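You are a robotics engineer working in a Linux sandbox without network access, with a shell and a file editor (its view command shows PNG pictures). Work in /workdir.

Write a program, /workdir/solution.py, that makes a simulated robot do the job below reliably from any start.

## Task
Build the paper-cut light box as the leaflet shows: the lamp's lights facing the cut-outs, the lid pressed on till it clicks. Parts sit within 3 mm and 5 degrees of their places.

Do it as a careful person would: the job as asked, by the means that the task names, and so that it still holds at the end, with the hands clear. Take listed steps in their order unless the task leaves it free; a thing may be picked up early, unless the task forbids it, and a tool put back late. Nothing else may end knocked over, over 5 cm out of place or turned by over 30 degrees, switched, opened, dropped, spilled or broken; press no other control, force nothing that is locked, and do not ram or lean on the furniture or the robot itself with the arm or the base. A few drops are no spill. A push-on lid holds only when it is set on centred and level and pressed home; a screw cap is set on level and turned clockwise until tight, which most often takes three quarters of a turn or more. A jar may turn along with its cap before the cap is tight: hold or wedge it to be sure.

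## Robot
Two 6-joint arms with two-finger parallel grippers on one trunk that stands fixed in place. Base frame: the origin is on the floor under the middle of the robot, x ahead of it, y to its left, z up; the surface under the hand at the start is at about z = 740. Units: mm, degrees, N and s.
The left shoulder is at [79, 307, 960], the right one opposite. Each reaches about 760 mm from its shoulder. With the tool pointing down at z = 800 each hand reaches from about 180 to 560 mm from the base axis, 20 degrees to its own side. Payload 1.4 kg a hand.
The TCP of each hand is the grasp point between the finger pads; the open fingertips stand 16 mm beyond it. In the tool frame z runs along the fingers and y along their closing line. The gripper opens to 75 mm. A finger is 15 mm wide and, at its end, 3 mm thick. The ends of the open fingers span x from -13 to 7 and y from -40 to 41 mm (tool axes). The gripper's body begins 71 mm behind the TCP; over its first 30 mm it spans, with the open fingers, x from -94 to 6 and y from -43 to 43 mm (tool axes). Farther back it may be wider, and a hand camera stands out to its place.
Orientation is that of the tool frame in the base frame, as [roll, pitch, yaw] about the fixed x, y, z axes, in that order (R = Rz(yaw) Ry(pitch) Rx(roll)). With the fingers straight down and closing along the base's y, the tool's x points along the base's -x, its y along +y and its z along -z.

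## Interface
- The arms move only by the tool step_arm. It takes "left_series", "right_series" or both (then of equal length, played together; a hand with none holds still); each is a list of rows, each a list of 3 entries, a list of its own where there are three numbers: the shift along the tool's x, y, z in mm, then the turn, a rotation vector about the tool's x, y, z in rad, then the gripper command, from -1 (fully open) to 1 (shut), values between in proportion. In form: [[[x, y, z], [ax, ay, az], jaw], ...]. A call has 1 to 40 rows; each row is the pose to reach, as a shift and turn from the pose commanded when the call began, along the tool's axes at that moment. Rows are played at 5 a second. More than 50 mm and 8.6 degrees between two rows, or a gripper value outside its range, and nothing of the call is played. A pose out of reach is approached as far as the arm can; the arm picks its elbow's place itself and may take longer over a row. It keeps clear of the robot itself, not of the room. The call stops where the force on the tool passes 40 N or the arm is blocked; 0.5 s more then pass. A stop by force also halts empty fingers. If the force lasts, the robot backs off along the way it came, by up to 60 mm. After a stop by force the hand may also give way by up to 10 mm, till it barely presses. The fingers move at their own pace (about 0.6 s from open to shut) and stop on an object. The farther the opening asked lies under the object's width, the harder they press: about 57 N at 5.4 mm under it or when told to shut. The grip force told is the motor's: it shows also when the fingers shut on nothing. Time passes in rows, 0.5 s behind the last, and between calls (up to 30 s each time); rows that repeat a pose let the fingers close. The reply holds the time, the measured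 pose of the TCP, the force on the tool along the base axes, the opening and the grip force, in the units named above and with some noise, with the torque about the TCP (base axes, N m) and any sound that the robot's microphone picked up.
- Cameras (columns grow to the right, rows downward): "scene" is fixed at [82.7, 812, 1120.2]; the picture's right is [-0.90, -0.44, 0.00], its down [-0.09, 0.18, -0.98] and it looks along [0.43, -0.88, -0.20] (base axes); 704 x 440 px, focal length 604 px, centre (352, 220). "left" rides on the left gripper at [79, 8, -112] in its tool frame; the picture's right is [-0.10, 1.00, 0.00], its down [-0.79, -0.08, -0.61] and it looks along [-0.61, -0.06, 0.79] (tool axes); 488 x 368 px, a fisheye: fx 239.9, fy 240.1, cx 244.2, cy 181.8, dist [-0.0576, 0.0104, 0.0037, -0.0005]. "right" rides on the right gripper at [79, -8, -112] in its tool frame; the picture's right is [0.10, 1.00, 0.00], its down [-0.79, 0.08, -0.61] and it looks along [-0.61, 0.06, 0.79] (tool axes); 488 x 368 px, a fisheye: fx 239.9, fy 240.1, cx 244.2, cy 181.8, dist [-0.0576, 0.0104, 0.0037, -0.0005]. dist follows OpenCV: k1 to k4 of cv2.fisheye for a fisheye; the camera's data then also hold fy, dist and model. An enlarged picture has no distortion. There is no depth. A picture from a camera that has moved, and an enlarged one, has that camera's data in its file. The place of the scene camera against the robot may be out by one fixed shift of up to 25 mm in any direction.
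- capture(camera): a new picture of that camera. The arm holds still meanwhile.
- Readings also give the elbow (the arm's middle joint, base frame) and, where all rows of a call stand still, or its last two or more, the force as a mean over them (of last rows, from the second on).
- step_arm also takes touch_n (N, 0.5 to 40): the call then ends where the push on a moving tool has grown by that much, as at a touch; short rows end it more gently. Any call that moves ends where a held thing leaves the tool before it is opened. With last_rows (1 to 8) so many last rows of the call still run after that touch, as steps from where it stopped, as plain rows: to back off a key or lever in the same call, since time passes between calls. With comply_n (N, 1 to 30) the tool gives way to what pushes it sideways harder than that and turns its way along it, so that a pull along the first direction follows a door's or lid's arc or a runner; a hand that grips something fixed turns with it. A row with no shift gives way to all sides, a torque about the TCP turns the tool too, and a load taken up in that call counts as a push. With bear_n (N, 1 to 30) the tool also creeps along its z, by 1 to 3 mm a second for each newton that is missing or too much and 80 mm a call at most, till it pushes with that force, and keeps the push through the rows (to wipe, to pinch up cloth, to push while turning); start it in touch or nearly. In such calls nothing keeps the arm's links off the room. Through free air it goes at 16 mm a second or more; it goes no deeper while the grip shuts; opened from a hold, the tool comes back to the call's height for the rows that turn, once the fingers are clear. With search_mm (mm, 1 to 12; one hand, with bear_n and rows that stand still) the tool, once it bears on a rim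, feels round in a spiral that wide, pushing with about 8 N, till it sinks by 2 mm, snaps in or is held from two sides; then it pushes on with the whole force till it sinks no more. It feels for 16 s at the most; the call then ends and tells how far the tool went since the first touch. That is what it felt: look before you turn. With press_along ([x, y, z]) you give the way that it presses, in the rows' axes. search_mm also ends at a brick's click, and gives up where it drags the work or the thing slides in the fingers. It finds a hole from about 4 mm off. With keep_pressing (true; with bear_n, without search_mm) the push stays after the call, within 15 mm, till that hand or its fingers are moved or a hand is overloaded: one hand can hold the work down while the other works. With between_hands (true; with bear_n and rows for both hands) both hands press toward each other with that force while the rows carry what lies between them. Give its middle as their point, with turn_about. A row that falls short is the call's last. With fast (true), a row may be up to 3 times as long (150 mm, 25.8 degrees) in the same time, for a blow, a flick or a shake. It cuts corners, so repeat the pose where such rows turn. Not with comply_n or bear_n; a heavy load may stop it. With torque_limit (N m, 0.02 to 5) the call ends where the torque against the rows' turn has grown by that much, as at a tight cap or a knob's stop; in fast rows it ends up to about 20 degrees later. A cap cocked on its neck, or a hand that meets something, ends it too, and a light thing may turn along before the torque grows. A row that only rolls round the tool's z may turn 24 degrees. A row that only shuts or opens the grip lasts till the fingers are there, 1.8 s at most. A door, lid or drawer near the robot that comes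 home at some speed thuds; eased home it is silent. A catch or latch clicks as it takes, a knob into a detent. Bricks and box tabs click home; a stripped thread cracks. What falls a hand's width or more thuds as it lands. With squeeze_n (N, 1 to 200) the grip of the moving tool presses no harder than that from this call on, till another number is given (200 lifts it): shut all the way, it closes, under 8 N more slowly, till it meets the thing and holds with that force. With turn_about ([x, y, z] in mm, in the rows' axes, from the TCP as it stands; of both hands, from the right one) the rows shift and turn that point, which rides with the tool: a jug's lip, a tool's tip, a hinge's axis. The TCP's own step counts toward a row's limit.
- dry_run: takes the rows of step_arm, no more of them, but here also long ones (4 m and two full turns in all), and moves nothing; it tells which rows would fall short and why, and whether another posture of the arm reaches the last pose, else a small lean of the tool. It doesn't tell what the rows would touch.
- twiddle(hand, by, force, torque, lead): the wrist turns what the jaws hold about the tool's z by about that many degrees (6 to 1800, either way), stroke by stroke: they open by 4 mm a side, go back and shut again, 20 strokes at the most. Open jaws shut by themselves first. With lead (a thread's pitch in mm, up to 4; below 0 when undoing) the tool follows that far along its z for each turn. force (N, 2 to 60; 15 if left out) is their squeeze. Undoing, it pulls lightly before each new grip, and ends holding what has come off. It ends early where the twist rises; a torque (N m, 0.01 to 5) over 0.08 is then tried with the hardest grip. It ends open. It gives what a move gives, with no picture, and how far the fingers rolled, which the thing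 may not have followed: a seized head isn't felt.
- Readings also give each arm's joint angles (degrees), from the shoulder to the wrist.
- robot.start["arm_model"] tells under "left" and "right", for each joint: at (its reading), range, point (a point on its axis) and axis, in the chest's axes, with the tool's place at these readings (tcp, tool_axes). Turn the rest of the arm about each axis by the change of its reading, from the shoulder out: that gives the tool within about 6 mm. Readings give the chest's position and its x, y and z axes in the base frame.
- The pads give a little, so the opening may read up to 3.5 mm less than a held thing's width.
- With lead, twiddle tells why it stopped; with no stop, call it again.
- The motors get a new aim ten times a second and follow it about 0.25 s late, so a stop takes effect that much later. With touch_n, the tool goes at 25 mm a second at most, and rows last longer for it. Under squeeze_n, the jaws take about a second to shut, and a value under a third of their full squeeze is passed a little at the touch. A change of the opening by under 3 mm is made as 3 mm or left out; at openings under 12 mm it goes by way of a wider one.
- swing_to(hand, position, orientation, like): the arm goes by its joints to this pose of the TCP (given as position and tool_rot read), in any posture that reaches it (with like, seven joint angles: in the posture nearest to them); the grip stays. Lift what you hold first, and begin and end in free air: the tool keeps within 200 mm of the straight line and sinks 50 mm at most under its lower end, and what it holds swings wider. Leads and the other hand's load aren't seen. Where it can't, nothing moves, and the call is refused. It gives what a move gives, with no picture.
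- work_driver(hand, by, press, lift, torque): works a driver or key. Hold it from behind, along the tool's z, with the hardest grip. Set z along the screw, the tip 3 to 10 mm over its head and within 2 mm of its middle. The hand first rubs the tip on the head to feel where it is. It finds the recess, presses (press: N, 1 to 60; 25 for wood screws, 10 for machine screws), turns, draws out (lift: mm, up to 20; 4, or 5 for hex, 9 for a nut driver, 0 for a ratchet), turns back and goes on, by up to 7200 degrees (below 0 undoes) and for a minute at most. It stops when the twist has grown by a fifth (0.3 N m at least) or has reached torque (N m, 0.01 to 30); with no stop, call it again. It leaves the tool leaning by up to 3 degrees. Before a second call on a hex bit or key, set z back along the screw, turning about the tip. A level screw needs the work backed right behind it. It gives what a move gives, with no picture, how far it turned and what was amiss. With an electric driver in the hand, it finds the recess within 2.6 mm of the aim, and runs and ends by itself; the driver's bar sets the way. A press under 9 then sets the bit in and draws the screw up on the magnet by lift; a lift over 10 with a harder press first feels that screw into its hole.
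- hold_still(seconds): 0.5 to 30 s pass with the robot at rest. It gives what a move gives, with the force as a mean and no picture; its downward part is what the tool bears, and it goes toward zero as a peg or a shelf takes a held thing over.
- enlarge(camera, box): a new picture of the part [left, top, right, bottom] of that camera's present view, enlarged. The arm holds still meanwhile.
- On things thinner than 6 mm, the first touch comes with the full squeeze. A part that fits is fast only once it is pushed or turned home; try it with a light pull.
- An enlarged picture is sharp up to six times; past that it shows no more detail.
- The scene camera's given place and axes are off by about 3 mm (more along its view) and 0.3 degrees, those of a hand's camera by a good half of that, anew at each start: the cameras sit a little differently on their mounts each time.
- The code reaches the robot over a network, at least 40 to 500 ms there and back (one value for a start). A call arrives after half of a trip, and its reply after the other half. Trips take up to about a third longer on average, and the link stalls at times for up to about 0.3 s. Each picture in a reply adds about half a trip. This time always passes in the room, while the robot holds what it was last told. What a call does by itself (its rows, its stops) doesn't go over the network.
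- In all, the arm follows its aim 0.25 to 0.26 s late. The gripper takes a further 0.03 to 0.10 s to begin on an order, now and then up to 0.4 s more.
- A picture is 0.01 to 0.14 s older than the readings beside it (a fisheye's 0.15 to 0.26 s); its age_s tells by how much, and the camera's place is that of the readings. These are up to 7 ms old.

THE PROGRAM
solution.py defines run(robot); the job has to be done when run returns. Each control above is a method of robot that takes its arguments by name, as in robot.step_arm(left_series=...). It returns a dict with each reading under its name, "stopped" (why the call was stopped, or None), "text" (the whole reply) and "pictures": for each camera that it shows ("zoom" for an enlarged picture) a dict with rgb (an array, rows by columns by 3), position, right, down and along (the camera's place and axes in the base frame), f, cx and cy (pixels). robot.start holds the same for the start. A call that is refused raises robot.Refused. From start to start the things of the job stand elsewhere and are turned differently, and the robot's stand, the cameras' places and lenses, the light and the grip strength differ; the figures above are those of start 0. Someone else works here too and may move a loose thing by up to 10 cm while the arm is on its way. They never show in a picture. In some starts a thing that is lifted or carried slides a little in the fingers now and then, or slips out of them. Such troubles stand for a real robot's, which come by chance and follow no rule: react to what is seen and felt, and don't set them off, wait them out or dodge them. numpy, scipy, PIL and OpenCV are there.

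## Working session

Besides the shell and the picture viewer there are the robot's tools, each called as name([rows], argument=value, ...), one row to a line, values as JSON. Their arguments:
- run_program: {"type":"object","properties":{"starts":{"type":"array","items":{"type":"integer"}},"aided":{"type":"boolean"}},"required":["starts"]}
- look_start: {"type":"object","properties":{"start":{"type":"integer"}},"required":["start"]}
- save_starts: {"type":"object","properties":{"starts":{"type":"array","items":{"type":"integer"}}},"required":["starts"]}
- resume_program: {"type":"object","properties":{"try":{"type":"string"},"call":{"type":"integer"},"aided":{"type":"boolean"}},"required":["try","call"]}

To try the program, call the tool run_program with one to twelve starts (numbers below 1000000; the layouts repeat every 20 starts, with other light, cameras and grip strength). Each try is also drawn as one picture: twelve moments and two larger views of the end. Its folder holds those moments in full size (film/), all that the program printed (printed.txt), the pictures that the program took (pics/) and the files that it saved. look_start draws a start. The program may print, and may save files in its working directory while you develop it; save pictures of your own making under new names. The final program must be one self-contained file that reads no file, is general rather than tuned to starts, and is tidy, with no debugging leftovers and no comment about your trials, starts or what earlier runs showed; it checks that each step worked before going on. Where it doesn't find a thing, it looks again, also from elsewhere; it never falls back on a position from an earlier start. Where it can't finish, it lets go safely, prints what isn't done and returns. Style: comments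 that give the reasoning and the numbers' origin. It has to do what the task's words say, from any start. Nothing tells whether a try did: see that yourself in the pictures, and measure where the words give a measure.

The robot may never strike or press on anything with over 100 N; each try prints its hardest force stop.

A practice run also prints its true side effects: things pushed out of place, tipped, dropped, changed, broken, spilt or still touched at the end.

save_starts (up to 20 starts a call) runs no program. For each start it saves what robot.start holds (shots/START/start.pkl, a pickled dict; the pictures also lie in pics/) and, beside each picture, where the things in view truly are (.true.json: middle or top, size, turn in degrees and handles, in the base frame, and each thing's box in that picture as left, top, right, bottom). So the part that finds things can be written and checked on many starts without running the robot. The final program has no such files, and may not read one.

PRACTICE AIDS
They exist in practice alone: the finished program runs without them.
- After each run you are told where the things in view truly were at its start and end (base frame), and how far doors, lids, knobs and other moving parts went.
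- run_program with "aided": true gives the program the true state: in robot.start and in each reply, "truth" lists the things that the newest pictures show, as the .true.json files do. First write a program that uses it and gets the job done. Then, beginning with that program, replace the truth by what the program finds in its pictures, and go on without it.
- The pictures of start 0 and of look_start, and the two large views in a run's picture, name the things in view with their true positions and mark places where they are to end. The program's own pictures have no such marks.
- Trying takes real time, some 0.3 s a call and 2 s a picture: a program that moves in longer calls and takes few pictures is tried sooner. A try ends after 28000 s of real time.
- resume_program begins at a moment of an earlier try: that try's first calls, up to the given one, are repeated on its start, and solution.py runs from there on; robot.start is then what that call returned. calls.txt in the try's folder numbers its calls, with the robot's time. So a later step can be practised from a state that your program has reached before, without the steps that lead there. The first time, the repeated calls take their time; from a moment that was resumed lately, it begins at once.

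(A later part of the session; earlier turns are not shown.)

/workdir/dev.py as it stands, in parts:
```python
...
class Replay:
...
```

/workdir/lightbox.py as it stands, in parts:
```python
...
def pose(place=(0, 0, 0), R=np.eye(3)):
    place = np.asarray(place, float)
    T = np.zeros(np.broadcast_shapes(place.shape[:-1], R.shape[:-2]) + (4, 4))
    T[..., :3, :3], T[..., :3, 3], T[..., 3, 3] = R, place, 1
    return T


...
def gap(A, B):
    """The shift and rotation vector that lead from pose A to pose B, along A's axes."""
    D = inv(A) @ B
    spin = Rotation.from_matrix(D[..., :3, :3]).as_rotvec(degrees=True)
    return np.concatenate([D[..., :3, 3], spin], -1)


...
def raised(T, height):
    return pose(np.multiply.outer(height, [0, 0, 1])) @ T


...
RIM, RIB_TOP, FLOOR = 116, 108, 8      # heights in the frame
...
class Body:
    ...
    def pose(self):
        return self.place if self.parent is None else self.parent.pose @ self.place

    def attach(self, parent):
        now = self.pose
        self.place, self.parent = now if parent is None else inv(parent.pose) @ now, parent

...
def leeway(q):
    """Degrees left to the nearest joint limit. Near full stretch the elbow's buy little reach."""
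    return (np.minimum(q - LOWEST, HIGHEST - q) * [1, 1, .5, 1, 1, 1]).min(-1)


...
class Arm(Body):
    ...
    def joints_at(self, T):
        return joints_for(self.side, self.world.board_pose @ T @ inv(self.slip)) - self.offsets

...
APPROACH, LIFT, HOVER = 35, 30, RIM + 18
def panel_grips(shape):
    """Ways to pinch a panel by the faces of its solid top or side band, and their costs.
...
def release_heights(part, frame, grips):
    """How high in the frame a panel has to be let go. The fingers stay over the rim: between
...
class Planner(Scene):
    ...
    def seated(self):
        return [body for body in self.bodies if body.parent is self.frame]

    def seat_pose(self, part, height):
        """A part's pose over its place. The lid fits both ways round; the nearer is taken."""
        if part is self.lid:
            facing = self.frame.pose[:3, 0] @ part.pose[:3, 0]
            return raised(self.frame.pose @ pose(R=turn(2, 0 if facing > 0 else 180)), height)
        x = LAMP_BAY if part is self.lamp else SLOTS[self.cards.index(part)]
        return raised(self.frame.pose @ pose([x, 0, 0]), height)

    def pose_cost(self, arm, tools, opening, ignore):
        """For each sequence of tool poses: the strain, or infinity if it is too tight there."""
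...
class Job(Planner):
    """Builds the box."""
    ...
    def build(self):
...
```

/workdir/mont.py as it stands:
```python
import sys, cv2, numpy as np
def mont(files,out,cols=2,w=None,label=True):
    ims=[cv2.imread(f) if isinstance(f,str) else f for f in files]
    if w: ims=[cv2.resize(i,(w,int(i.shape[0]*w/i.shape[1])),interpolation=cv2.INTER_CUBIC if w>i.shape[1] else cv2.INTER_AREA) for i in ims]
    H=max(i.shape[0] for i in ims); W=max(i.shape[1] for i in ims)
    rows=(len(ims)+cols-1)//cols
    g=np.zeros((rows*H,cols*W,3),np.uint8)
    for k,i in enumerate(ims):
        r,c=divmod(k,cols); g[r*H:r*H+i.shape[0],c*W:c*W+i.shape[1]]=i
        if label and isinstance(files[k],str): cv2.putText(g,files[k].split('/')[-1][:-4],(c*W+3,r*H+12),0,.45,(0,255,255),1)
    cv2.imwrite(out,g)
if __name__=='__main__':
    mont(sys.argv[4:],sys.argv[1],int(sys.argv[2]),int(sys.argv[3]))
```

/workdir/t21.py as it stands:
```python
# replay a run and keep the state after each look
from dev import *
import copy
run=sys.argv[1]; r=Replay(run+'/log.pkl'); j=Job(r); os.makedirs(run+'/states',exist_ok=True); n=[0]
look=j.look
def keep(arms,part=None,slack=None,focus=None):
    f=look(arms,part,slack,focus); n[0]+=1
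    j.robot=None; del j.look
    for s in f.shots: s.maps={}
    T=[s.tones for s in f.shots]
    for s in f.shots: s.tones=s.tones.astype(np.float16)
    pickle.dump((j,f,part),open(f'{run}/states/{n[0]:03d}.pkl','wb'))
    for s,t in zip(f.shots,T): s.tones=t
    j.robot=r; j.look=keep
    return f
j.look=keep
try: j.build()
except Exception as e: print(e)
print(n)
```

run_program(starts=[300,313,315,307,309,310,311,312,314,316,318,319], aided=true)

```text
start 300: the program ran to its end; ended at 1181 s after 423 calls; force stops 0; side effects: none; picture: runs/020_start300/film.png
truly, at the start (base frame, mm): snowman cut-out middle [490.0, -300.0, 798.0], turned -90.0 degrees; fir tree cut-out middle [380.0, 150.0, 798.0], turned -90.0 degrees; village cut-out middle [380.0, -300.0, 798.0], turned -90.0 degrees; mountain cut-out middle [570.0, 150.0, 798.0], turned -90.0 degrees; night sky cut-out middle [475.0, 150.0, 798.0], turned -90.0 degrees; battery lamp panel middle [585.0, -300.0, 797.0], turned -90.0 degrees; light box lid middle [384.0, -117.0, 767.0], turned 53.0 degrees
truly, at the end (base frame, mm): snowman cut-out middle [473.0, -73.0, 806.0], turned -90.0 degrees; fir tree cut-out middle [486.0, -73.0, 806.0], turned -90.0 degrees; village cut-out middle [499.0, -74.0, 806.0], turned -90.0 degrees; light box lid middle [508.0, -73.0, 877.0], turned 90.0 degrees
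Trying again, because the snowman is not seen in its place.
Trying again, because the snowman is out of reach.
Trying again, because the mountain is not seen in its place.
END time 2087 calls 423
fails 0 big 8

start 313: the program ran to its end; ended at 978 s after 360 calls; force stops 0; side effects: none; picture: runs/020_start313/film.png
truly, at the start (base frame, mm): snowman cut-out middle [390.0, -200.0, 798.0], turned -90.0 degrees; fir tree cut-out middle [280.0, 250.0, 798.0], turned -90.0 degrees; village cut-out middle [280.0, -200.0, 798.0], turned -90.0 degrees; mountain cut-out middle [470.0, 250.0, 798.0], turned -90.0 degrees; night sky cut-out middle [375.0, 250.0, 798.0], turned -90.0 degrees; battery lamp panel middle [485.0, -200.0, 797.0], turned -90.0 degrees; light box lid middle [290.0, 25.0, 767.0], turned -90.0 degrees; light box frame middle [430.0, 25.0, 806.0], turned -90.0 degrees; light box board middle [370.0, 25.0, 753.0], turned -90.0 degrees; light box leaflet middle [659.0, 60.0, 873.0], turned -85.0 degrees
truly, at the end (base frame, mm): snowman cut-out middle [395.0, 25.0, 806.0], turned -90.0 degrees; fir tree cut-out middle [408.0, 25.0, 806.0], turned -90.0 degrees; village cut-out middle [421.0, 25.0, 806.0], turned -90.0 degrees; light box lid middle [430.0, 25.0, 877.0], turned -90.0 degrees
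Trying again, because the lid slipped out of the fingers.
END time 1867 calls 360
fails 0 big 1

start 315: the program ran to its end; ended at 1156 s after 441 calls; force stops 0; side effects: none; picture: runs/020_start315/film.png
truly, at the start (base frame, mm): snowman cut-out middle [540.0, -300.0, 798.0], turned -90.0 degrees; fir tree cut-out middle [430.0, 150.0, 798.0], turned -90.0 degrees; village cut-out middle [430.0, -300.0, 798.0], turned -90.0 degrees; mountain cut-out middle [620.0, 150.0, 798.0], turned -90.0 degrees; night sky cut-out middle [525.0, 150.0, 798.0], turned -90.0 degrees; battery lamp panel middle [635.0, -300.0, 797.0], turned -90.0 degrees; light box lid middle [410.0, -50.0, 767.0], turned -103.0 degrees
truly, at the end (base frame, mm): snowman cut-out middle [527.0, -77.0, 806.0], turned -90.0 degrees; fir tree cut-out middle [540.0, -77.0, 806.0], turned -90.0 degrees; village cut-out middle [553.0, -76.0, 806.0], turned -90.0 degrees; mountain cut-out middle [566.0, -76.0, 806.0], turned -90.0 degrees; light box lid middle [562.0, -77.0, 877.0], turned -90.0 degrees
END time 2152 calls 441
fails 1 big 4

start 307: the program ran to its end; ended at 867 s after 327 calls; force stops 0; side effects: none; picture: runs/020_start307/film.png
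truly, at the start (base frame, mm): snowman cut-out middle [390.0, -150.0, 798.0], turned -90.0 degrees; fir tree cut-out middle [280.0, 300.0, 798.0], turned -90.0 degrees; village cut-out middle [280.0, -150.0, 798.0], turned -90.0 degrees; mountain cut-out middle [470.0, 300.0, 798.0], turned -90.0 degrees; night sky cut-out middle [375.0, 300.0, 798.0], turned -90.0 degrees; battery lamp panel middle [485.0, -150.0, 797.0], turned -90.0 degrees; light box lid middle [269.0, 87.0, 767.0], turned 57.0 degrees; light box frame middle [430.0, 75.0, 806.0], turned -90.0 degrees; light box board middle [370.0, 75.0, 753.0], turned -90.0 degrees; light box leaflet middle [681.0, 79.0, 873.0], turned -101.0 degrees
truly, at the end (base frame, mm): snowman cut-out middle [395.0, 75.0, 806.0], turned -90.0 degrees; fir tree cut-out middle [408.0, 75.0, 806.0], turned -90.0 degrees; village cut-out middle [421.0, 76.0, 806.0], turned -90.0 degrees; light box lid middle [430.0, 75.0, 877.0], turned 90.0 degrees
END time 1813 calls 327
fails 0 big 3

start 309: the program ran to its end; ended at 977 s after 379 calls; force stops 0; side effects: none; picture: runs/020_start309/film.png
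truly, at the start (base frame, mm): snowman cut-out middle [390.0, -200.0, 798.0], turned -90.0 degrees; fir tree cut-out middle [280.0, 250.0, 798.0], turned -90.0 degrees; village cut-out middle [280.0, -200.0, 798.0], turned -90.0 degrees; mountain cut-out middle [470.0, 250.0, 798.0], turned -90.0 degrees; night sky cut-out middle [375.0, 250.0, 798.0], turned -90.0 degrees; battery lamp panel middle [485.0, -200.0, 797.0], turned -90.0 degrees; light box lid middle [290.0, 25.0, 767.0], turned -90.0 degrees; light box frame middle [430.0, 25.0, 806.0], turned -90.0 degrees; light box board middle [370.0, 25.0, 753.0], turned -90.0 degrees; light box leaflet middle [681.0, -65.0, 873.0], turned -87.0 degrees
truly, at the end (base frame, mm): snowman cut-out middle [395.0, 25.0, 806.0], turned -90.0 degrees; fir tree cut-out middle [408.0, 26.0, 806.0], turned -90.0 degrees; village cut-out middle [421.0, 26.0, 806.0], turned -90.0 degrees; light box lid middle [430.0, 25.0, 877.0], turned -90.0 degrees
Trying again, because the lid slipped out of the fingers.
END time 1950 calls 379
fails 0 big 6

start 310: the program ran to its end; ended at 965 s after 386 calls; force stops 0; side effects: none; picture: runs/020_start310/film.png
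truly, at the start (base frame, mm): snowman cut-out middle [340.0, -250.0, 798.0], turned -90.0 degrees; fir tree cut-out middle [230.0, 200.0, 798.0], turned -90.0 degrees; village cut-out middle [230.0, -250.0, 798.0], turned -90.0 degrees; mountain cut-out middle [420.0, 200.0, 798.0], turned -90.0 degrees; night sky cut-out middle [325.0, 200.0, 798.0], turned -90.0 degrees; battery lamp panel middle [435.0, -250.0, 797.0], turned -90.0 degrees; light box lid middle [240.0, -25.0, 767.0], turned -90.0 degrees; light box frame middle [380.0, -25.0, 806.0], turned -90.0 degrees; light box board middle [320.0, -25.0, 753.0], turned -90.0 degrees; light box leaflet middle [630.0, -91.0, 873.0], turned -86.0 degrees
truly, at the end (base frame, mm): snowman cut-out middle [345.0, -24.0, 806.0], turned -90.0 degrees; fir tree cut-out middle [358.0, -24.0, 806.0], turned -90.0 degrees; village cut-out middle [371.0, -25.0, 806.0], turned -90.0 degrees; mountain cut-out middle [384.0, -24.0, 806.0], turned -90.0 degrees; light box lid middle [380.0, -25.0, 877.0], turned -90.0 degrees
END time 2025 calls 386
fails 1 big 3

start 311: the program ran to its end; ended at 923 s after 340 calls; force stops 0; side effects: none; picture: runs/020_start311/film.png
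truly, at the start (base frame, mm): snowman cut-out middle [390.0, -200.0, 798.0], turned -90.0 degrees; fir tree cut-out middle [280.0, 250.0, 798.0], turned -90.0 degrees; village cut-out middle [280.0, -200.0, 798.0], turned -90.0 degrees; mountain cut-out middle [470.0, 250.0, 798.0], turned -90.0 degrees; night sky cut-out middle [375.0, 250.0, 798.0], turned -90.0 degrees; battery lamp panel middle [485.0, -200.0, 797.0], turned -90.0 degrees; light box lid middle [290.0, 25.0, 767.0], turned -90.0 degrees; light box frame middle [430.0, 25.0, 806.0], turned -90.0 degrees; light box board middle [370.0, 25.0, 753.0], turned -90.0 degrees; light box leaflet middle [681.0, -46.0, 873.0], turned -83.0 degrees
truly, at the end (base frame, mm): snowman cut-out middle [395.0, 25.0, 806.0], turned -90.0 degrees; fir tree cut-out middle [408.0, 25.0, 806.0], turned -90.0 degrees; village cut-out middle [421.0, 25.0, 806.0], turned -90.0 degrees; light box lid middle [430.0, 25.0, 877.0], turned -90.0 degrees
END time 1865 calls 340
fails 0 big 1

start 312: the program ran to its end; ended at 927 s after 360 calls; force stops 0; side effects: none; picture: runs/020_start312/film.png
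truly, at the start (base frame, mm): snowman cut-out middle [390.0, -250.0, 798.0], turned -90.0 degrees; fir tree cut-out middle [280.0, 200.0, 798.0], turned -90.0 degrees; village cut-out middle [280.0, -250.0, 798.0], turned -90.0 degrees; mountain cut-out middle [470.0, 200.0, 798.0], turned -90.0 degrees; night sky cut-out middle [375.0, 200.0, 798.0], turned -90.0 degrees; battery lamp panel middle [485.0, -250.0, 797.0], turned -90.0 degrees; light box lid middle [296.0, 29.0, 767.0], turned -76.0 degrees; light box frame middle [430.0, -25.0, 806.0], turned -90.0 degrees; light box board middle [370.0, -25.0, 753.0], turned -90.0 degrees; light box leaflet middle [637.0, 80.0, 873.0], turned -89.0 degrees
truly, at the end (base frame, mm): snowman cut-out middle [395.0, -26.0, 806.0], turned -90.0 degrees; fir tree cut-out middle [408.0, -24.0, 806.0], turned -90.0 degrees; village cut-out middle [421.0, -25.0, 806.0], turned -90.0 degrees; mountain cut-out middle [434.0, -25.0, 806.0], turned -90.0 degrees; light box lid middle [430.0, -25.0, 877.0], turned -90.0 degrees
END time 1925 calls 360
fails 1 big 3

start 314: the program ran to its end; ended at 526 s after 160 calls; force stops 0; side effects: none; picture: runs/020_start314/film.png
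truly, at the start (base frame, mm): snowman cut-out middle [440.0, -100.0, 798.0], turned -90.0 degrees; fir tree cut-out middle [330.0, 350.0, 798.0], turned -90.0 degrees; village cut-out middle [330.0, -100.0, 798.0], turned -90.0 degrees; mountain cut-out middle [520.0, 350.0, 798.0], turned -90.0 degrees; night sky cut-out middle [425.0, 350.0, 798.0], turned -90.0 degrees; battery lamp panel middle [535.0, -100.0, 797.0], turned -90.0 degrees; light box lid middle [299.0, 163.0, 767.0], turned -83.0 degrees
truly, at the end (base frame, mm): snowman cut-out middle [445.0, 126.0, 806.0], turned -90.0 degrees; fir tree cut-out middle [458.0, 126.0, 806.0], turned -90.0 degrees; village cut-out middle [471.0, 125.0, 806.0], turned -90.0 degrees; mountain cut-out middle [520.0, 350.0, 798.0], turned -90.0 degrees; night sky cut-out middle [425.0, 350.0, 798.0], turned -90.0 degrees; battery lamp panel middle [535.0, -100.0, 797.0], turned -90.0 degrees; light box lid middle [299.0, 163.0, 767.0], turned -83.0 degrees
Trying again, because the mountain is out of reach.
Trying again, because the mountain is out of reach.
Trying again, because the mountain is out of reach.
Trying again, because the mountain is out of reach.
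Not fitted: mountain, night sky, lamp, lid, because the mountain is out of reach.
END time 947 calls 160
fails 0 big 0

start 316: the program ran to its end; ended at 1330 s after 540 calls; force stops 0; side effects: none; picture: runs/020_start316/film.png
truly, at the start (base frame, mm): snowman cut-out middle [490.0, -200.0, 798.0], turned -90.0 degrees; fir tree cut-out middle [380.0, 250.0, 798.0], turned -90.0 degrees; village cut-out middle [380.0, -200.0, 798.0], turned -90.0 degrees; mountain cut-out middle [570.0, 250.0, 798.0], turned -90.0 degrees; night sky cut-out middle [475.0, 250.0, 798.0], turned -90.0 degrees; battery lamp panel middle [585.0, -200.0, 797.0], turned -90.0 degrees; light box lid middle [374.0, 33.0, 767.0], turned -80.0 degrees
truly, at the end (base frame, mm): snowman cut-out middle [482.0, 26.0, 806.0], turned -91.0 degrees; fir tree cut-out middle [495.0, 25.0, 806.0], turned -91.0 degrees; village cut-out middle [508.0, 24.0, 806.0], turned -91.0 degrees; light box lid middle [517.0, 24.0, 877.0], turned -91.0 degrees
END time 2356 calls 540
fails 1 big 7

start 318: the program ran to its end; ended at 986 s after 381 calls; force stops 0; side effects: none; picture: runs/020_start318/film.png
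truly, at the start (base frame, mm): snowman cut-out middle [390.0, -200.0, 798.0], turned -90.0 degrees; fir tree cut-out middle [280.0, 250.0, 798.0], turned -90.0 degrees; village cut-out middle [280.0, -200.0, 798.0], turned -90.0 degrees; mountain cut-out middle [470.0, 250.0, 798.0], turned -90.0 degrees; night sky cut-out middle [375.0, 250.0, 798.0], turned -90.0 degrees; battery lamp panel middle [485.0, -200.0, 797.0], turned -90.0 degrees; light box lid middle [278.0, 59.0, 767.0], turned -144.0 degrees; light box frame middle [430.0, 25.0, 806.0], turned -90.0 degrees; light box board middle [370.0, 25.0, 753.0], turned -90.0 degrees
truly, at the end (base frame, mm): snowman cut-out middle [393.0, 25.0, 806.0], turned -88.0 degrees; fir tree cut-out middle [406.0, 25.0, 806.0], turned -88.0 degrees; village cut-out middle [419.0, 26.0, 806.0], turned -88.0 degrees; mountain cut-out middle [432.0, 26.0, 806.0], turned -88.0 degrees; light box lid middle [428.0, 26.0, 877.0], turned -88.0 degrees
END time 1980 calls 381
fails 0 big 7

start 319: the program ran to its end; ended at 879 s after 342 calls; force stops 0; side effects: none; picture: runs/020_start319/film.png
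truly, at the start (base frame, mm): snowman cut-out middle [390.0, -300.0, 798.0], turned -90.0 degrees; fir tree cut-out middle [280.0, 150.0, 798.0], turned -90.0 degrees; village cut-out middle [280.0, -300.0, 798.0], turned -90.0 degrees; mountain cut-out middle [470.0, 150.0, 798.0], turned -90.0 degrees; night sky cut-out middle [375.0, 150.0, 798.0], turned -90.0 degrees; battery lamp panel middle [485.0, -300.0, 797.0], turned -90.0 degrees; light box lid middle [275.0, -119.0, 767.0], turned -98.0 degrees; light box frame middle [430.0, -75.0, 806.0], turned -90.0 degrees; light box board middle [370.0, -75.0, 753.0], turned -90.0 degrees
truly, at the end (base frame, mm): snowman cut-out middle [392.0, -75.0, 806.0], turned -92.0 degrees; fir tree cut-out middle [405.0, -75.0, 806.0], turned -92.0 degrees; village cut-out middle [418.0, -76.0, 806.0], turned -92.0 degrees; mountain cut-out middle [431.0, -76.0, 806.0], turned -92.0 degrees; light box lid middle [427.0, -76.0, 877.0], turned -92.0 degrees
END time 1867 calls 342
fails 0 big 2
```

```bash
cd /workdir; cat > show.sh <<'E'
#!/bin/sh
# compact view of a dev log
sed -e 's/cam //' -e 's/  */ /g' -e 's/\[ /[/g' -e 's/ \]/]/g' | cut -c1-${1:-200}
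E
chmod +x show.sh; grep -v "settle" runs/020_start300/dev.txt | sed -n '/== snowman/,/== fir/p' | ./show.sh | head -40; echo; grep -v settle runs/020_start300/dev.txt | grep -B4 -A6 "mountain is not" | ./show.sh; echo; grep "^board\|== " runs/020_start314/dev.txt | ./show.sh
```

```text
== snowman t=251 c42 right th 40.0 top tcp [-0. -30.3 103.3]
 [9 c44] r brd 0.55 frm 0.64 [60.7 -1.3 -0.2] anc [513] part 0.72/145 at [19.9 -225. -0. -0. 0.5 0.] th 39.9 top tcp [-1.2 -32.7 137.5] n [-0.4 1.] w 37.7
 [10 c46] r brd 0.61 frm 0.48 [60.7 -1.2 -0.1] anc [477] part 0.55/151 at [19.8 -225.2 0. 0. 0.5 -0.] th 39.9 top tcp [0.5 -30.9 116.9] n [-0.2 0.] w 37.7
 [11 c48] r brd 0.62 frm 0.55 [60.7 -1.1 -0.1] anc [482] part 0.59/156 at [19.7 -225.4 0. 0. 0.5 -0.] th 39.7 top tcp [0.4 -30.2 103.1] n [0.2 -0.1] w 37.7
 grip right 0 -> 1.1 c49
 [12 c57] lr brd 0.69 frm 0.79 [59.9 -1.7 -0.1] anc [794, 795] part 0.71/513 seat [-0.6 -3.5 128.9 -0.7 0.5 -0.4] th 39.7 top tcp [1.6 -29.9 103.1] n [-0.3 0.4] w 1.1 ERR [-0.3 1.4 0.9]
 [13 c66] lr brd 0.69 frm 0.77 [59.9 -1.5 -0.] anc [773, 812] part 0.71/507 seat [4.1 0.4 120.7 0.4 -2.3 0.1] th 40.1 top tcp [1.7 -30.7 102.3] n [-0.3 0.3] w 1.1 ERR [0. 1.3 0.6]
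 dip [-0.9 -0.7 99.9 -0.1 0.7 0.1] c69
 [14 c72] lr brd 0.67 frm 0.76 [60.1 -2.2 -0.1] anc [495, 431] part 0.63/221 seat [-0.5 -0.5 80.4 -0.5 0.6 0.3] th 40.5 top tcp [1. -30.3 103.3] n [-0.4 0.9] w 1.1 ERR [0. 1.2 0.4]
 [15 c75] lr brd 0.68 frm 0.71 [59.5 -2.1 -0.4] anc [424, 471] part 0.70/171 seat [0. 3.1 32. 0.8 0.1 0.7] th 39.7 top tcp [0.9 -32.1 104.7] n [-0.3 1.1] w 1.1 ERR [0.1 2.9 -1.] BIG
 grip right 15 -> 15.1 c76
 [16 c81] lr brd 0.63 frm 0.79 [59.9 -1.2 -0.2] anc [1045, 965] part 0.69/370 seat [-0.2 2.6 11.2 -0.1 0.4 -0.2] ERR [0.1 4. 3.2] BIG
Trying again, because the snowman is not seen in its place.
 [17 c89] lr brd 0.71 frm 0.65 [60.6 -1. 0.1] anc [631, 638]
 [18 c95] lr brd 0.63 frm 0.75 [60. -0.8 -0.1] anc [1171, 923] part 0.67/328 seat [-0.1 2.2 10.4 0.1 0.9 -0.1] ERR [0.7 3.5 2.4] BIG
Trying again, because the snowman is out of reach.
 [19 c101] lr brd 0.69 frm 0.64 [60.7 -1.2 0.1] anc [653, 626]
 [20 c107] lr brd 0.62 frm 0.76 [59.8 -1.1 -0.1] anc [1143, 1090] part 0.76/267 seat [-0.1 2.2 9.6 0. 1.1 -0.1] ERR [0.8 3.5 1.6] BIG
== fir tree t=654 c107 left th -68.0 low tcp [-0. -15.2 97.]

 search mountain 0.49
 [43 c227] lr brd 0.72 frm 0.71 [61.1 2.2 -0.7] anc [53, 434] part 0.53/74 seat [0.4 -2.5 36.9 -1.9 1.8 2.5] th -66.6 low tcp [-0.2 5.1 97.1] n [1.4 -1.2] w 1.0 ERR [1.9 -1. -0.1]
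 grip left 15 -> 15.0 c228
 [44 c233] lr brd 0.74 frm 0.71 [60.2 0. -0.3] anc [335, 1079] part 0.63/183 seat [0.5 0.6 11.1 0. 0. -0.2] ERR [0.6 0.4 3.1] BIG
Trying again, because the mountain is not seen in its place.
 [45 c241] lr brd 0.73 frm 0.60 [61.2 -1.3 -0.3] anc [544, 538]
 [46 c247] lr brd 0.78 frm 0.72 [59.8 1.4 -0.4] anc [754, 930] part 0.53/248 seat [1.6 0.7 8.7 -0.1 0.3 -0.2] ERR [1.9 0.6 0.7]
== night sky t=1384 c247 left th -68.0 low tcp [-0. 4.8 97.]
 [47 c250] l brd 0.69 frm 0.72 [59.7 1.3 -0.4] anc [239] part 0.71/53 at [5.1 225.1 0. 0. -0.3 0.2] th -67.6 low tcp [-3.2 7.2 130.5] n [-0.5 -0.8] w 37.9
 [48 c253] l brd 0.72 frm 0.77 [59.6 1.3 -0.3] anc [249] part 0.56/67 at [5.1 225.1 0. 0. -0.2 0.3] th -67.9 low tcp [-0.8 5.2 112.7] n [-0.4 -0.1] w 37.9
 [49 c255] l brd 0.66 frm 0.82 [59.7 1.2 -0.3] anc [257] part 0.52/83 at [4.9 225.3 0. -0. -0.1 0.3] th -67.9 low tcp [0.3 4.8 95.7] n [0.4 0.2] w 37.9

board [424.98 124.98 749.54 0.11 0.08 0.12] [('snowman', array([20., -225.])), ('fir tree', array([-90., 225.])), ('village', array([-90., -225.])), ('mountain', array([100., 225.])), ('night sky', ar
== snowman t=125 c8 right th 68.0 low tcp [0. -4.8 97.]
== fir tree t=334 c46 left th -36.0 top tcp [-0. -0.6 103.9]
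== village t=586 c87 right th 68.0 low tcp [0. -4.8 97.]
```

```bash
cd /workdir && for d in runs/020_*; do awk -v d=${d#runs/020_start} '/^== /{p=$2} /BIG|FAIL/{print d,p,$0}' $d/dev.txt; done | sed -e 's/brd [0-9.]* //' -e 's/tcp \[[^]]*\]//' -e 's/ n \[[^]]*\]//' -e 's/ BIG//' -e 's/ w [0-9.]*//' | ./show.sh
```

```text
300 snowman [15 c75] lr frm 0.71 [59.5 -2.1 -0.4] anc [424, 471] part 0.70/171 seat [0. 3.1 32. 0.8 0.1 0.7] th 39.7 top ERR [0.1 2.9 -1.]
300 snowman [16 c81] lr frm 0.79 [59.9 -1.2 -0.2] anc [1045, 965] part 0.69/370 seat [-0.2 2.6 11.2 -0.1 0.4 -0.2] ERR [0.1 4. 3.2]
300 snowman [18 c95] lr frm 0.75 [60. -0.8 -0.1] anc [1171, 923] part 0.67/328 seat [-0.1 2.2 10.4 0.1 0.9 -0.1] ERR [0.7 3.5 2.4]
300 snowman [20 c107] lr frm 0.76 [59.8 -1.1 -0.1] anc [1143, 1090] part 0.76/267 seat [-0.1 2.2 9.6 0. 1.1 -0.1] ERR [0.8 3.5 1.6]
300 mountain [42 c224] lr frm 0.70 [60.9 2. -0.7] anc [211, 434] part 0.63/176 seat [0.4 0.1 84.4 1.1 -1.2 0.] th -68.6 low ERR [-0.6 -1. 2.4]
300 mountain [44 c233] lr frm 0.71 [60.2 0. -0.3] anc [335, 1079] part 0.63/183 seat [0.5 0.6 11.1 0. 0. -0.2] ERR [0.6 0.4 3.1]
300 lamp [61 c329] lr frm 0.78 [62. -1.6 -0.5] anc [648, 820] part 0.72/571 seat [0.8 0.2 110.3 0.2 0.7 0.1] th 26.8 top ERR [0.7 -2.3 0.3]
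300 lamp [63 c337] lr frm 0.72 [59.4 -0.4 -0.5] anc [273, 480] part 0.67/126 seat [1.8 0.9 41. -0.3 -0.7 0.2] th 27.0 top ERR [0.6 -1.1 2.9]
307 mountain [35 c180] lr frm 0.82 [59.7 1.2 -0.2] anc [501, 382] part 0.60/142 seat [-0.2 -2.8 38.3 -1.3 0.1 -0.] th -30.0 low ERR [-0.1 -2.7 1.3]
307 lamp [51 c258] lr frm 0.81 [60.4 0.8 -0.1] anc [744, 294] part 0.78/629 seat [-0.8 0.7 120.2 0.2 -1.1 0.7] th 67.6 low ERR [0.6 -0.9 2.2]
307 lid [62 c312] lr frm 0.75 [60.5 1.3 -0.2] anc [221, 172] part 0.86/258 seat [-0.6 0.1 113.4 0.1 0.9 0.1] th -3.6 low ERR [-0.3 0.1 2.4]
309 mountain [33 c170] lr frm 0.68 [60.5 1.5 -0.2] anc [453, 343] part 0.68/153 seat [-0.3 -2.5 38.7 -1. -0.1 -0.] th -35.3 low ERR [-0.4 -2.8 -0.3]
309 night [39 c197] lr frm 0.77 [60.8 0.5 -0.2] anc [904, 756] part 0.73/406 seat [1.8 -2.6 121.3 -0.9 -1.8 -0.] th -47.8 low ERR [0.3 -2.2 0.3]
309 night [42 c212] lr frm 0.73 [60. 2.4 -0.3] anc [284, 405] part 0.69/85 seat [-0.1 -1.1 42.4 -0.2 -0.4 -0.2] th -47.9 low ERR [-0.5 -2.4 0.4]
309 lamp [51 c280] lr frm 0.78 [59.9 0.5 0.3] anc [773, 151] part 0.78/665 seat [0.4 0.6 112.6 -0.4 -1.5 0.5] th 68.4 low ERR [-0.5 -0.6 2.5]
309 lamp [52 c292] lr frm 0.79 [60.1 0.5 0.2] anc [770, 161] part 0.78/666 seat [-1.3 -0.2 111.3 -0.2 -0.5 0.4] th 68.4 low ERR [-0.4 -0.7 2.3]
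309 lamp [53 c299] lr frm 0.78 [60. 0.6 0.2] anc [778, 148] part 0.78/663 seat [1.1 0.2 112.3 -0.1 -0.6 -0.4] th 68.5 low ERR [-0.2 -0.3 2.2]
310 mountain [31 c159] lr frm 0.79 [59.9 1.5 -0.2] anc [339, 423] part 0.70/151 seat [0.4 -1.5 80. -0.2 -0.2 0.2] th -59.5 low ERR [0.2 -2.3 1.]
310 night [41 c206] lr frm 0.75 [59.7 0.3 0.1] anc [139, 532] part 0.60/81 seat [1.5 4.1 38.1 1.4 0.9 3.1] th -62.0 low ERR [2.3 2.7 -1.9]
310 lid [63 c342] lr frm 0.82 [60.2 -0.8 0.1] anc [446, 134] part 0.70/492 seat [-0. 3.6 121.2 0.5 -0.2 0.4] th 29.7 low ERR [-0.1 2.4 1.2]
310 lid FAIL line_up
311 lamp [52 c260] lr frm 0.76 [59.6 -0.9 0.1] anc [735, 235] part 0.71/591 seat [1. 0.2 110.4 0.1 -0.4 -0.1] th 68.1 low ERR [-0. -0. 2.4]
312 night [43 c215] lr frm 0.78 [59.2 0.8 -0.1] anc [123, 655] part 0.64/59 seat [0.1 -2.2 40.9 -0.2 -0.4 -0.3] th -60.8 low ERR [-0.3 -2.2 0.9]
312 lamp [49 c245] lr frm 0.85 [60.4 -0.6 0.1] anc [887, 410] part 0.76/671 seat [0.3 1.1 119.3 0.4 -0.7 0.1] th 51.7 low ERR [-0.1 0.4 2.3]
312 lamp [51 c264] lr frm 0.84 [60.2 -0.6 0.1] anc [872, 528] part 0.75/671 seat [0.7 -0.2 112.2 -0.2 -0.5 0.2] th 51.7 low ERR [-0.4 0.6 2.2]
312 lid FAIL press_lid
313 lamp [49 c247] lr frm 0.82 [60. -2.6 -0.1] anc [856, 144] part 0.70/728 seat [-7. -3. 128.3 -0.3 1.3 -0.] th 68.0 low ERR [0.4 -0.9 2.3]
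315 fir [26 c138] lr frm 0.66 [59.6 1.9 -0.2] anc [50, 348] part 0.63/78 seat [1.9 1.3 36.8 -0.1 0.6 1.5] th -68.7 low ERR [2.4 1. -0.2]
315 mountain [44 c236] lr frm 0.73 [60.6 -1.6 -0.2] anc [458, 1012] part 0.66/198 seat [0.2 0.4 10.3 0.1 0.1 0.1] ERR [0.2 -0.6 2.3]
315 night [51 c267] lr frm 0.66 [60.1 0.4 -0.2] anc [42, 366] part 0.67/71 seat [0.6 2.2 35.8 0.6 1.2 1.9] th -67.4 low ERR [0.7 2.1 -3.2]
315 night [52 c273] lr frm 0.67 [60.8 -0.4 -0.7] anc [354, 856] part 0.63/173 seat [-0.1 -0.2 10.6 0.1 0.1 -0.1] ERR [0. -0. 2.6]
315 lid FAIL press_lid
316 lamp [55 c282] lr frm 0.80 [59.9 0. 0.1] anc [564, 55] part 0.63/740 seat [-2.6 -4.3 128.7 -0.6 1. 0.] th 67.4 low ERR [-0.5 0.2 2.7]
316 lamp [61 c349] lr frm 0.71 [61.6 -2.2 0.3] anc [522, 107] part 0.67/715 seat [-1.8 1.1 112.5 0.7 -1.3 0.1] th 68.0 low ERR [-2.6 0.5 1.5]
316 lamp [64 c385] lr frm 0.71 [64.2 -1.1 -0.7] anc [522, 107] part 0.66/712 seat [3.7 1.6 118.7 1.4 -2.8 0.7] th 67.8 low ERR [-2.3 -0.2 1.6]
316 lamp FAIL line_up
316 lamp [65 c400] lr frm 0.76 [62.5 -0.7 -0.7] anc [701, 115] part 0.67/636 seat [-3.2 -5.7 116.4 -2.5 1.7 0.1] th 68.5 low ERR [-1.5 -0.1 3.3]
316 lamp [69 c429] lr frm 0.76 [63.3 0.4 -1.1] anc [686, 107] part 0.68/626 seat [0.8 -0.1 112.7 -0.2 -0.5 0.1] th 68.8 low ERR [-0.3 -0.7 2.7]
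316 lamp [70 c433] lr frm 0.66 [62.4 -0.2 -0.6] anc [386, 136] part 0.64/211 seat [0.1 -0.4 75.3 -0.7 -0.1 -0.2] th 68.9 low ERR [0.3 -0.3 3.3]
316 lamp [71 c436] lr frm 0.60 [62.2 -0.6 -0.6] anc [377, 25] part 0.63/74 seat [0.2 1.5 33.4 0.1 0.5 0.2] th 69.1 low ERR [-0. -0.1 2.4]
318 fir [14 c69] lr frm 0.85 [60. 0.5 -0.1] anc [804, 984] part 0.57/565 seat [0.4 -1.8 131.7 0.2 0.8 0.6] th -36.0 low ERR [3.1 1.1 -1.3]
318 fir [19 c93] lr frm 0.79 [58.5 2.5 1.5] anc [474, 498] part 0.69/154 seat [0.7 -2.2 38.3 -1.3 0.7 -0.9] th -34.4 low ERR [2.3 -0.6 -0.8]
318 night [47 c249] lr frm 0.76 [58.3 2.6 1.8] anc [386, 573] part 0.65/110 seat [-0.1 -2.2 35.8 -0.3 1. 0.2] th -35.0 low ERR [0.8 -2.4 -0.2]
318 lamp [55 c296] lr frm 0.79 [58.4 -0. 2.] anc [614, 196] part 0.78/606 seat [-0.7 0.8 120.7 0.1 -0.5 0.3] th 68.0 low ERR [0.2 0.8 2.7]
318 lamp [56 c303] lr frm 0.81 [58.2 -0.4 2.1] anc [632, 204] part 0.78/592 seat [1.2 1. 113.5 -0.2 -0.4 0.2] th 68.1 low ERR [-0.9 0.4 2.5]
318 lamp [58 c317] lr frm 0.82 [58.3 -0.9 2.1] anc [631, 201] part 0.76/592 seat [1. 0.4 112.4 0. 0.3 -0.2] th 68.1 low ERR [-0.5 0.7 2.4]
318 lid [67 c365] lr frm 0.77 [59.4 1.8 1.8] anc [245, 210] part 0.75/244 seat [-0.1 0.1 113.3 0.1 1. -0.1] th -0.4 low ERR [0.2 0.1 2.3]
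319 lamp [47 c229] lr frm 0.85 [56.6 -1.9 -1.6] anc [671, 1127] part 0.71/783 seat [1.1 0.4 125.6 -1.3 0.8 -0.4] th 36.2 top ERR [0.1 0.1 2.6]
319 lamp [50 c255] lr frm 0.84 [56.7 -2.1 -1.6] anc [689, 1194] part 0.71/783 seat [1.1 0. 111.3 0.2 -0.3 -0.1] th 36.3 top ERR [0.1 0.4 2.3]
```

```bash
cd /workdir && cat > t41.py <<'E'
from dev import *
def costs(j,part):
    grips,holding=panel_grips(part.shape); release=release_heights(part,j.frame,grips)
    taking=[part.pose@raised(grips,h) for h in (0,APPROACH)]; seating=[j.seat_pose(part,h)@grips for h in (HOVER,release)]
    t,box=part.shape.thickness,(part,j.frame,*j.seated())
    C=np.array([holding+release/8+j.pose_cost(a,taking,t+38,(part,))+j.pose_cost(a,seating,t+16,box) for a in j.arms])
    s,b=np.unravel_index(C.argmin(),C.shape); a=j.arms[s]
    lw=min(leeway(a.joints_at(T[b])) for T in taking+seating)
    return f'{"lr"[s]}{C.min():4.0f}/{lw:2.0f}'
for y in (-75,25,75,125):
  for x in (330,370,400,415,425,440):
    j=Job(Replay('runs/008_start0/log.pkl')); j.bodies=[j.board,j.frame,j.lamp,*j.cards,j.lid]; j.lid.place=pose([-80,0,0])
    j.board_pose=pose([x,y,749]); out=[]
    for p in j.cards+[j.lamp]:
        out.append(costs(j,p)); p.place=j.seat_pose(p,FLOOR); p.attach(j.frame)
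    print(x,y,*out,sep='  ')
E
python t41.py
```

```text
330  -75  r   6/17  l   7/15  r   6/16  l   6/20  l   6/20  r   6/16
370  -75  r   6/16  l   7/16  r   6/17  l   6/20  l   6/20  r   7/17
400  -75  r   6/16  l   6/18  r   5/18  l   6/20  l   6/20  r   9/12
415  -75  r   6/16  l   6/18  r   5/16  l   6/20  l   6/20  r  11/11
425  -75  r   6/15  l   6/19  r   5/17  l   6/20  l   6/20  r  13/ 9
440  -75  r   6/16  l   6/21  r   5/17  l   6/20  l   6/19  r  19/ 6
330  25  r   6/18  l   7/14  r   7/15  l   7/17  l   7/24  r   6/20
370  25  r   6/19  l   7/18  r   6/16  l   7/18  l   7/19  r   6/16
400  25  r   6/20  l   7/21  r   6/20  l   7/17  l   7/17  r   6/17
415  25  r   6/20  l   7/18  r   6/21  l   7/17  l   7/17  r   6/17
425  25  r   6/20  l   7/17  r   6/17  l   7/17  l   7/18  r   7/18
440  25  r   6/21  l   7/17  r   6/18  l   9/13  l   7/14  r   8/13
330  75  r   6/20  l   6/15  r   7/14  l   6/15  l   6/16  r   6/20
370  75  r   6/20  l   6/17  r   7/15  l   7/15  l   5/18  r   6/20
400  75  r   6/20  l   6/17  r   6/17  l   7/17  l   5/17  r   6/20
415  75  r   6/20  l   5/16  r   6/19  l   8/15  l   5/17  r   6/20
425  75  r   6/20  l   5/16  r   6/20  l  10/12  l   5/17  r   6/19
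440  75  r   6/20  l   5/17  r   6/20  l  13/ 9  l   5/16  r   6/16
330  125  r   6/20  l   5/18  l   8/17  l   5/17  l   5/19  r   6/22
370  125  r   6/22  l   5/19  l   7/23  l   6/16  l   5/19  r   6/21
400  125  r   6/22  l   5/20  l   6/27  l   8/13  l   5/17  r   6/20
415  125  r   6/22  l   5/20  r   6/18  l   9/12  l   5/17  r   6/17
425  125  r   6/22  l   5/21  r   6/18  l  11/10  l   6/16  r   6/17
440  125  r   6/21  l   5/19  r   6/20  l  15/ 6  l   7/15  r   7/16
```

```bash
cd /workdir && cat > t42.py <<'E'
from dev import *
r=Replay('runs/020_start314/log.pkl'); j=Job(r)
plan=j.plan
def pl(p):
    print(p.name,gap(pose(),j.board_pose),[a.offsets for a in j.arms],[gap(np.eye(4),a.slip) for a in j.arms],flush=True)
    if p.name=='mountain':
        j.robot=None; del j.plan; pickle.dump(j,open('/tmp/j314.pkl','wb')); sys.exit()
    return plan(p)
j.plan=pl
j.build()
E
timeout 570 python t42.py
```

```text
snowman [424.98 124.98 749.54   0.11   0.08   0.12] [array([ 0.8 , -0.9 , -0.26, -2.5 , -1.01, -0.78]), array([-0.17, -0.69, -0.89, -0.17, -0.89,  0.23])] [array([ 0.32,  1.17,  0.03,  0.2 ,  0.04, -0.08]), array([ 0.47, -0.26, -0.19,  0.06,  0.07, -0.05])]
fir tree [431.06 130.89 747.31   0.31   0.02   0.42] [array([-0.26, -0.37, -0.35, -3.16, -0.95, -1.74]), array([-0.4 ,  0.67, -1.23, -1.24, -1.18, -0.17])] [array([-0.96, -0.36, -0.1 , -0.18, -0.14,  0.44]), array([ 2.3 ,  0.65, -2.93,  0.1 ,  0.09, -0.3 ])]
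village [437.9  125.76 745.72   0.13  -0.03  -0.37] [array([-0.32,  0.85, -0.69, -4.35, -1.3 , -2.43]), array([-1.1 ,  0.93, -1.31, -1.34, -1.04, -0.24])] [array([-3.24,  1.8 ,  0.17,  0.11, -0.21, -0.04]), array([ 0.38,  2.01,  0.34,  0.04, -0.08, -0.26])]
mountain [438.37 126.25 745.86   0.11  -0.04  -0.37] [array([-0.35,  0.91, -0.8 , -4.27, -1.38, -2.5 ]), array([-0.97,  1.04, -1.48, -1.32, -0.96, -0.15])] [array([-1.15, -1.41, -0.39,  0.42, -0.13,  0.2 ]), array([ 1.02,  1.43,  0.34,  0.01,  0.18, -0.16])]
```

```bash
cd /workdir && for s in 313 309; do grep -v "settle" runs/020_start$s/dev.txt | grep -B4 -A9 "slipped" | ./show.sh 170; done; for s in 312 315; do grep -v "settle" runs/020_start$s/dev.txt | grep -B3 -A1 "FAIL" | ./show.sh 190; done;  grep -B8 -A1 "FAIL" runs/020_start310/dev.txt| ./show.sh 190
```

```text
 [56 c283] l brd 0.79 frm 0.65 [59.6 -2.5 -0.] anc [372] part 0.88/125 at [-81. -1.6 0. -0. -0. -0.1] th -25.0 low tcp [0.6 5.3 50.1] n [-0.2 0.1] w 59.7
 [57 c285] l brd 0.79 frm 0.63 [59.6 -2.5 0.] anc [313] part 0.88/124 at [-81.3 -1.4 0. -0. -0. -0.1] th -24.9 low tcp [-0.5 3.8 35.1] n [0. 0.1] w 59.7
 grip left 0 -> 23.0 c286
 STOPPED 290 stopped in row 7 (left hand): the held thing left the tool; the commanded pose is now the measured one
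Trying again, because the lid slipped out of the fingers.
 grip left 60 -> 59.7 c291
 [58 c298] lr brd 0.75 frm 0.69 [60.6 -2.9 -0.1] anc [436, 507]
== lid t=1655 c298 left th -25.0 low tcp [0. 4.8 33.9]
 [59 c301] l brd 0.73 frm 0.64 [60.3 -2.8 -0.1] anc [497] part 0.89/131 at [-82.6 -1. 0. -0. -0. 0.1] th -25.0 low tcp [1.9 6.8 67.9] n [0.3 -0.1] w 59.7
 [60 c303] l brd 0.78 frm 0.67 [60.1 -2.8 -0.] anc [373] part 0.86/124 at [-82.9 -0.9 0. -0. 0. 0.3] th -24.6 low tcp [-1. 5.5 47.8] n [0.2 0.1] w 59.7
 [61 c306] l brd 0.77 frm 0.63 [60. -2.8 -0.] anc [312] part 0.87/124 at [-83.2 -0.8 0. -0. 0. 0.2] th -25.5 low tcp [-1.3 3.7 33.7] n [0.3 0.1] w 59.7
 grip left 0 -> 23.0 c308
 [62 c316] lr brd 0.78 frm 0.69 [60.4 0.4 -0.1] anc [123, 434] part 0.75/512 seat [-4.9 3.4 128.4 1.2 0.8 0.3] th -25.6 low tcp [1.4 5. 33.9] n [-0.1 -0.3] w 23.0 ERR [0.
 [63 c329] lr brd 0.79 frm 0.70 [60.6 0.5 -0.1] anc [146, 393] part 0.76/514 seat [0.8 -0.4 117.9 0.4 -0.6 0.5] th -25.5 low tcp [1.5 5.1 33.9] n [-0.1 -0.4] w 23.0 ERR [
 [58 c318] l brd 0.85 frm 0.71 [59.9 0.2 0.1] anc [400] part 0.87/125 at [-80.6 0.1 0. -0. -0. 0.1] th -24.9 low tcp [0.4 4.8 49.6] n [0. 0.1] w 59.3
 [59 c320] l brd 0.84 frm 0.66 [59.8 0.2 0.2] anc [327] part 0.85/123 at [-81.1 0.4 0. -0. 0. 0.1] th -24.7 low tcp [-0.6 5.6 33.6] n [-0.1 0.2] w 59.3
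 grip left 0 -> 22.9 c321
 STOPPED 322 stopped in row 11 (left hand): the held thing left the tool; the commanded pose is now the measured one
Trying again, because the lid slipped out of the fingers.
 grip left 60 -> 59.5 c323
 [60 c333] lr brd 0.76 frm 0.63 [61.4 -2.3 0.2] anc [373, 368]
== lid t=1770 c333 left th -25.0 low tcp [0. 4.8 33.9]
 search lid 0.47
 mat lid True [-85.2 1.7 0. -0. 0. 1.5]
 [61 c338] l brd 0.67 frm 0.71 [60.7 -2.3 0.1] anc [503] part 0.84/116 at [-85.4 1.9 0. -0. 0. 1.6] th -25.1 low tcp [3.9 2.1 69.6] n [1.2 -0.4] w 59.5
 [62 c341] l brd 0.78 frm 0.75 [60.5 -2.3 0.2] anc [404] part 0.89/124 at [-85.9 2.3 0. -0. 0. 1.7] th -25.0 low tcp [-0.1 5.5 47.9] n [-0. 0.3] w 59.5
 [63 c343] l brd 0.80 frm 0.66 [60.3 -2.3 0.2] anc [326] part 0.86/123 at [-86.2 2.4 0. -0. 0. 1.6] th -24.8 low tcp [-0.7 5.6 33.5] n [0. -0.1] w 59.5
 grip left 0 -> 23.1 c344
 [59 c308] lr brd 0.85 frm 0.84 [60.7 0.5 -0.1] anc [147, 470] part 0.80/488 seat [0.5 -1.6 120.3 -0.4 -0.4 -0.1] th -24.7 low tcp [0.3 3.5 33.6] n [-0.1 -0.5] w 23.0 ERR [0.3 -0.5 0.3]
 dip [-0.8 -1.2 114.3 0.1 0.3 -0.1] c313
 [60 c315] lr brd 0.82 frm 0.81 [61.1 1.8 -0.2] anc [58, 207] part 0.85/231 seat [-0.3 -0.4 114.9 -0.4 0.7 0.] th -24.4 low tcp [0.1 3.7 33.8] n [-0. -0.1] w 23.0 ERR [-0.1 0.7 0.9]
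 FAIL press_lid
 [61 c321] lr brd 0.83 frm 0.81 [59.9 0.4 -0.2] anc [129, 591] part 0.78/490 seat [-1.2 -0.3 133.4 -0.1 0.4 0.1] th -24.4 low tcp [0.2 3.6 33.7] n [0. -0.3] w 23.0 ERR [-0.1 -0.3 0.4]
 [67 c358] lr brd 0.83 frm 0.68 [60.2 -1.6 -0.] anc [377, 454] part 0.80/543 seat [0.6 -0.3 119.5 0.1 -0.6 -0.1] th 9.8 low tcp [-3.8 -2.8 34.6] n [-46.7 16.7] w 23.1 ERR [-1.6 -0.3 0.5]
 dip [-0. -0.7 114.4 0.1 0. -0.2] c363
 [68 c365] lr brd 0.81 frm 0.63 [60.5 -2.8 -0.4] anc [186, 204] part 0.80/254 seat [0.4 0.4 115. 0.2 0.1 0.5] th 9.7 low tcp [-3.7 -2.7 34.9] n [-46.8 16.6] w 23.1 ERR [-0.6 0.4 0.]
 FAIL press_lid
 [69 c371] lr brd 0.78 frm 0.70 [60.5 -1.8 -0.1] anc [604, 486] part 0.74/539 seat [1.9 0.6 136.1 -0. -0.3 -0.2] th 10.0 low tcp [-4. -2.9 34.7] n [-46.7 16.5] w 23.1 ERR [-0.2 -0.3 1.1]
 settle 3.4->0.6 in 1 
 [61 c326] lr brd 0.84 frm 0.81 [60.2 -0.9 0.2] anc [441, 131] part 0.72/489 seat [0.5 3.8 122.6 0.4 -0.5 0.1] th 29.7 low tcp [-0.9 -6.1 33.3] n [8.4 -5.3] w 23.0 ERR [-0.6 1.6 1.6]
 settle 3.0->0.9 in 4 
 [62 c334] lr brd 0.86 frm 0.82 [60.3 -0.7 0.3] anc [476, 100] part 0.76/491 seat [2. -2.1 120.2 0.4 0. -0.] th 29.3 low tcp [-0.7 -2.5 33.] n [8.3 -5.6] w 23.0 ERR [-0. -0.3 0.2]
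 settle 3.0->0.6 in 4 
 [63 c342] lr brd 0.85 frm 0.82 [60.2 -0.8 0.1] anc [446, 134] part 0.70/492 seat [-0. 3.6 121.2 0.5 -0.2 0.4] th 29.7 low tcp [-0.8 -6.1 33.3] n [8.4 -5.3] w 23.0 ERR [-0.1 2.4 1.2] BIG
 settle 3.1->0.8 in 1 
 [64 c347] lr brd 0.84 frm 0.83 [60.2 -0.9 0.3] anc [440, 105] part 0.75/494 seat [1.2 -1.4 120. -0.1 -0.2 -0.3] th 29.3 low tcp [-0.7 -2.5 33.1] n [8.4 -5.5] w 23.0 ERR [0.1 -0.3 1.]
 FAIL line_up
 [65 c353] lr brd 0.85 frm 0.82 [60.2 -0.6 0.2] anc [602, 130] part 0.79/465 seat [0.5 -2.1 134.9 0. -0.2 -0.4] th 29.3 low tcp [-0.8 -2.6 33.1] n [8.4 -5.5] w 23.0 ERR [0.4 -1.2 0.9]
```

```bash
cd /workdir && (for s in 310 316; do python t21.py runs/020_start$s > /tmp/s$s.txt 2>&1 & done; wait) > /dev/null 2>&1 &
cd /workdir && python mont.py pics/z.png 1 1952 runs/020_start310/fits/063.jpg runs/020_start310/fits/064.jpg
```

```text
(no output)
```

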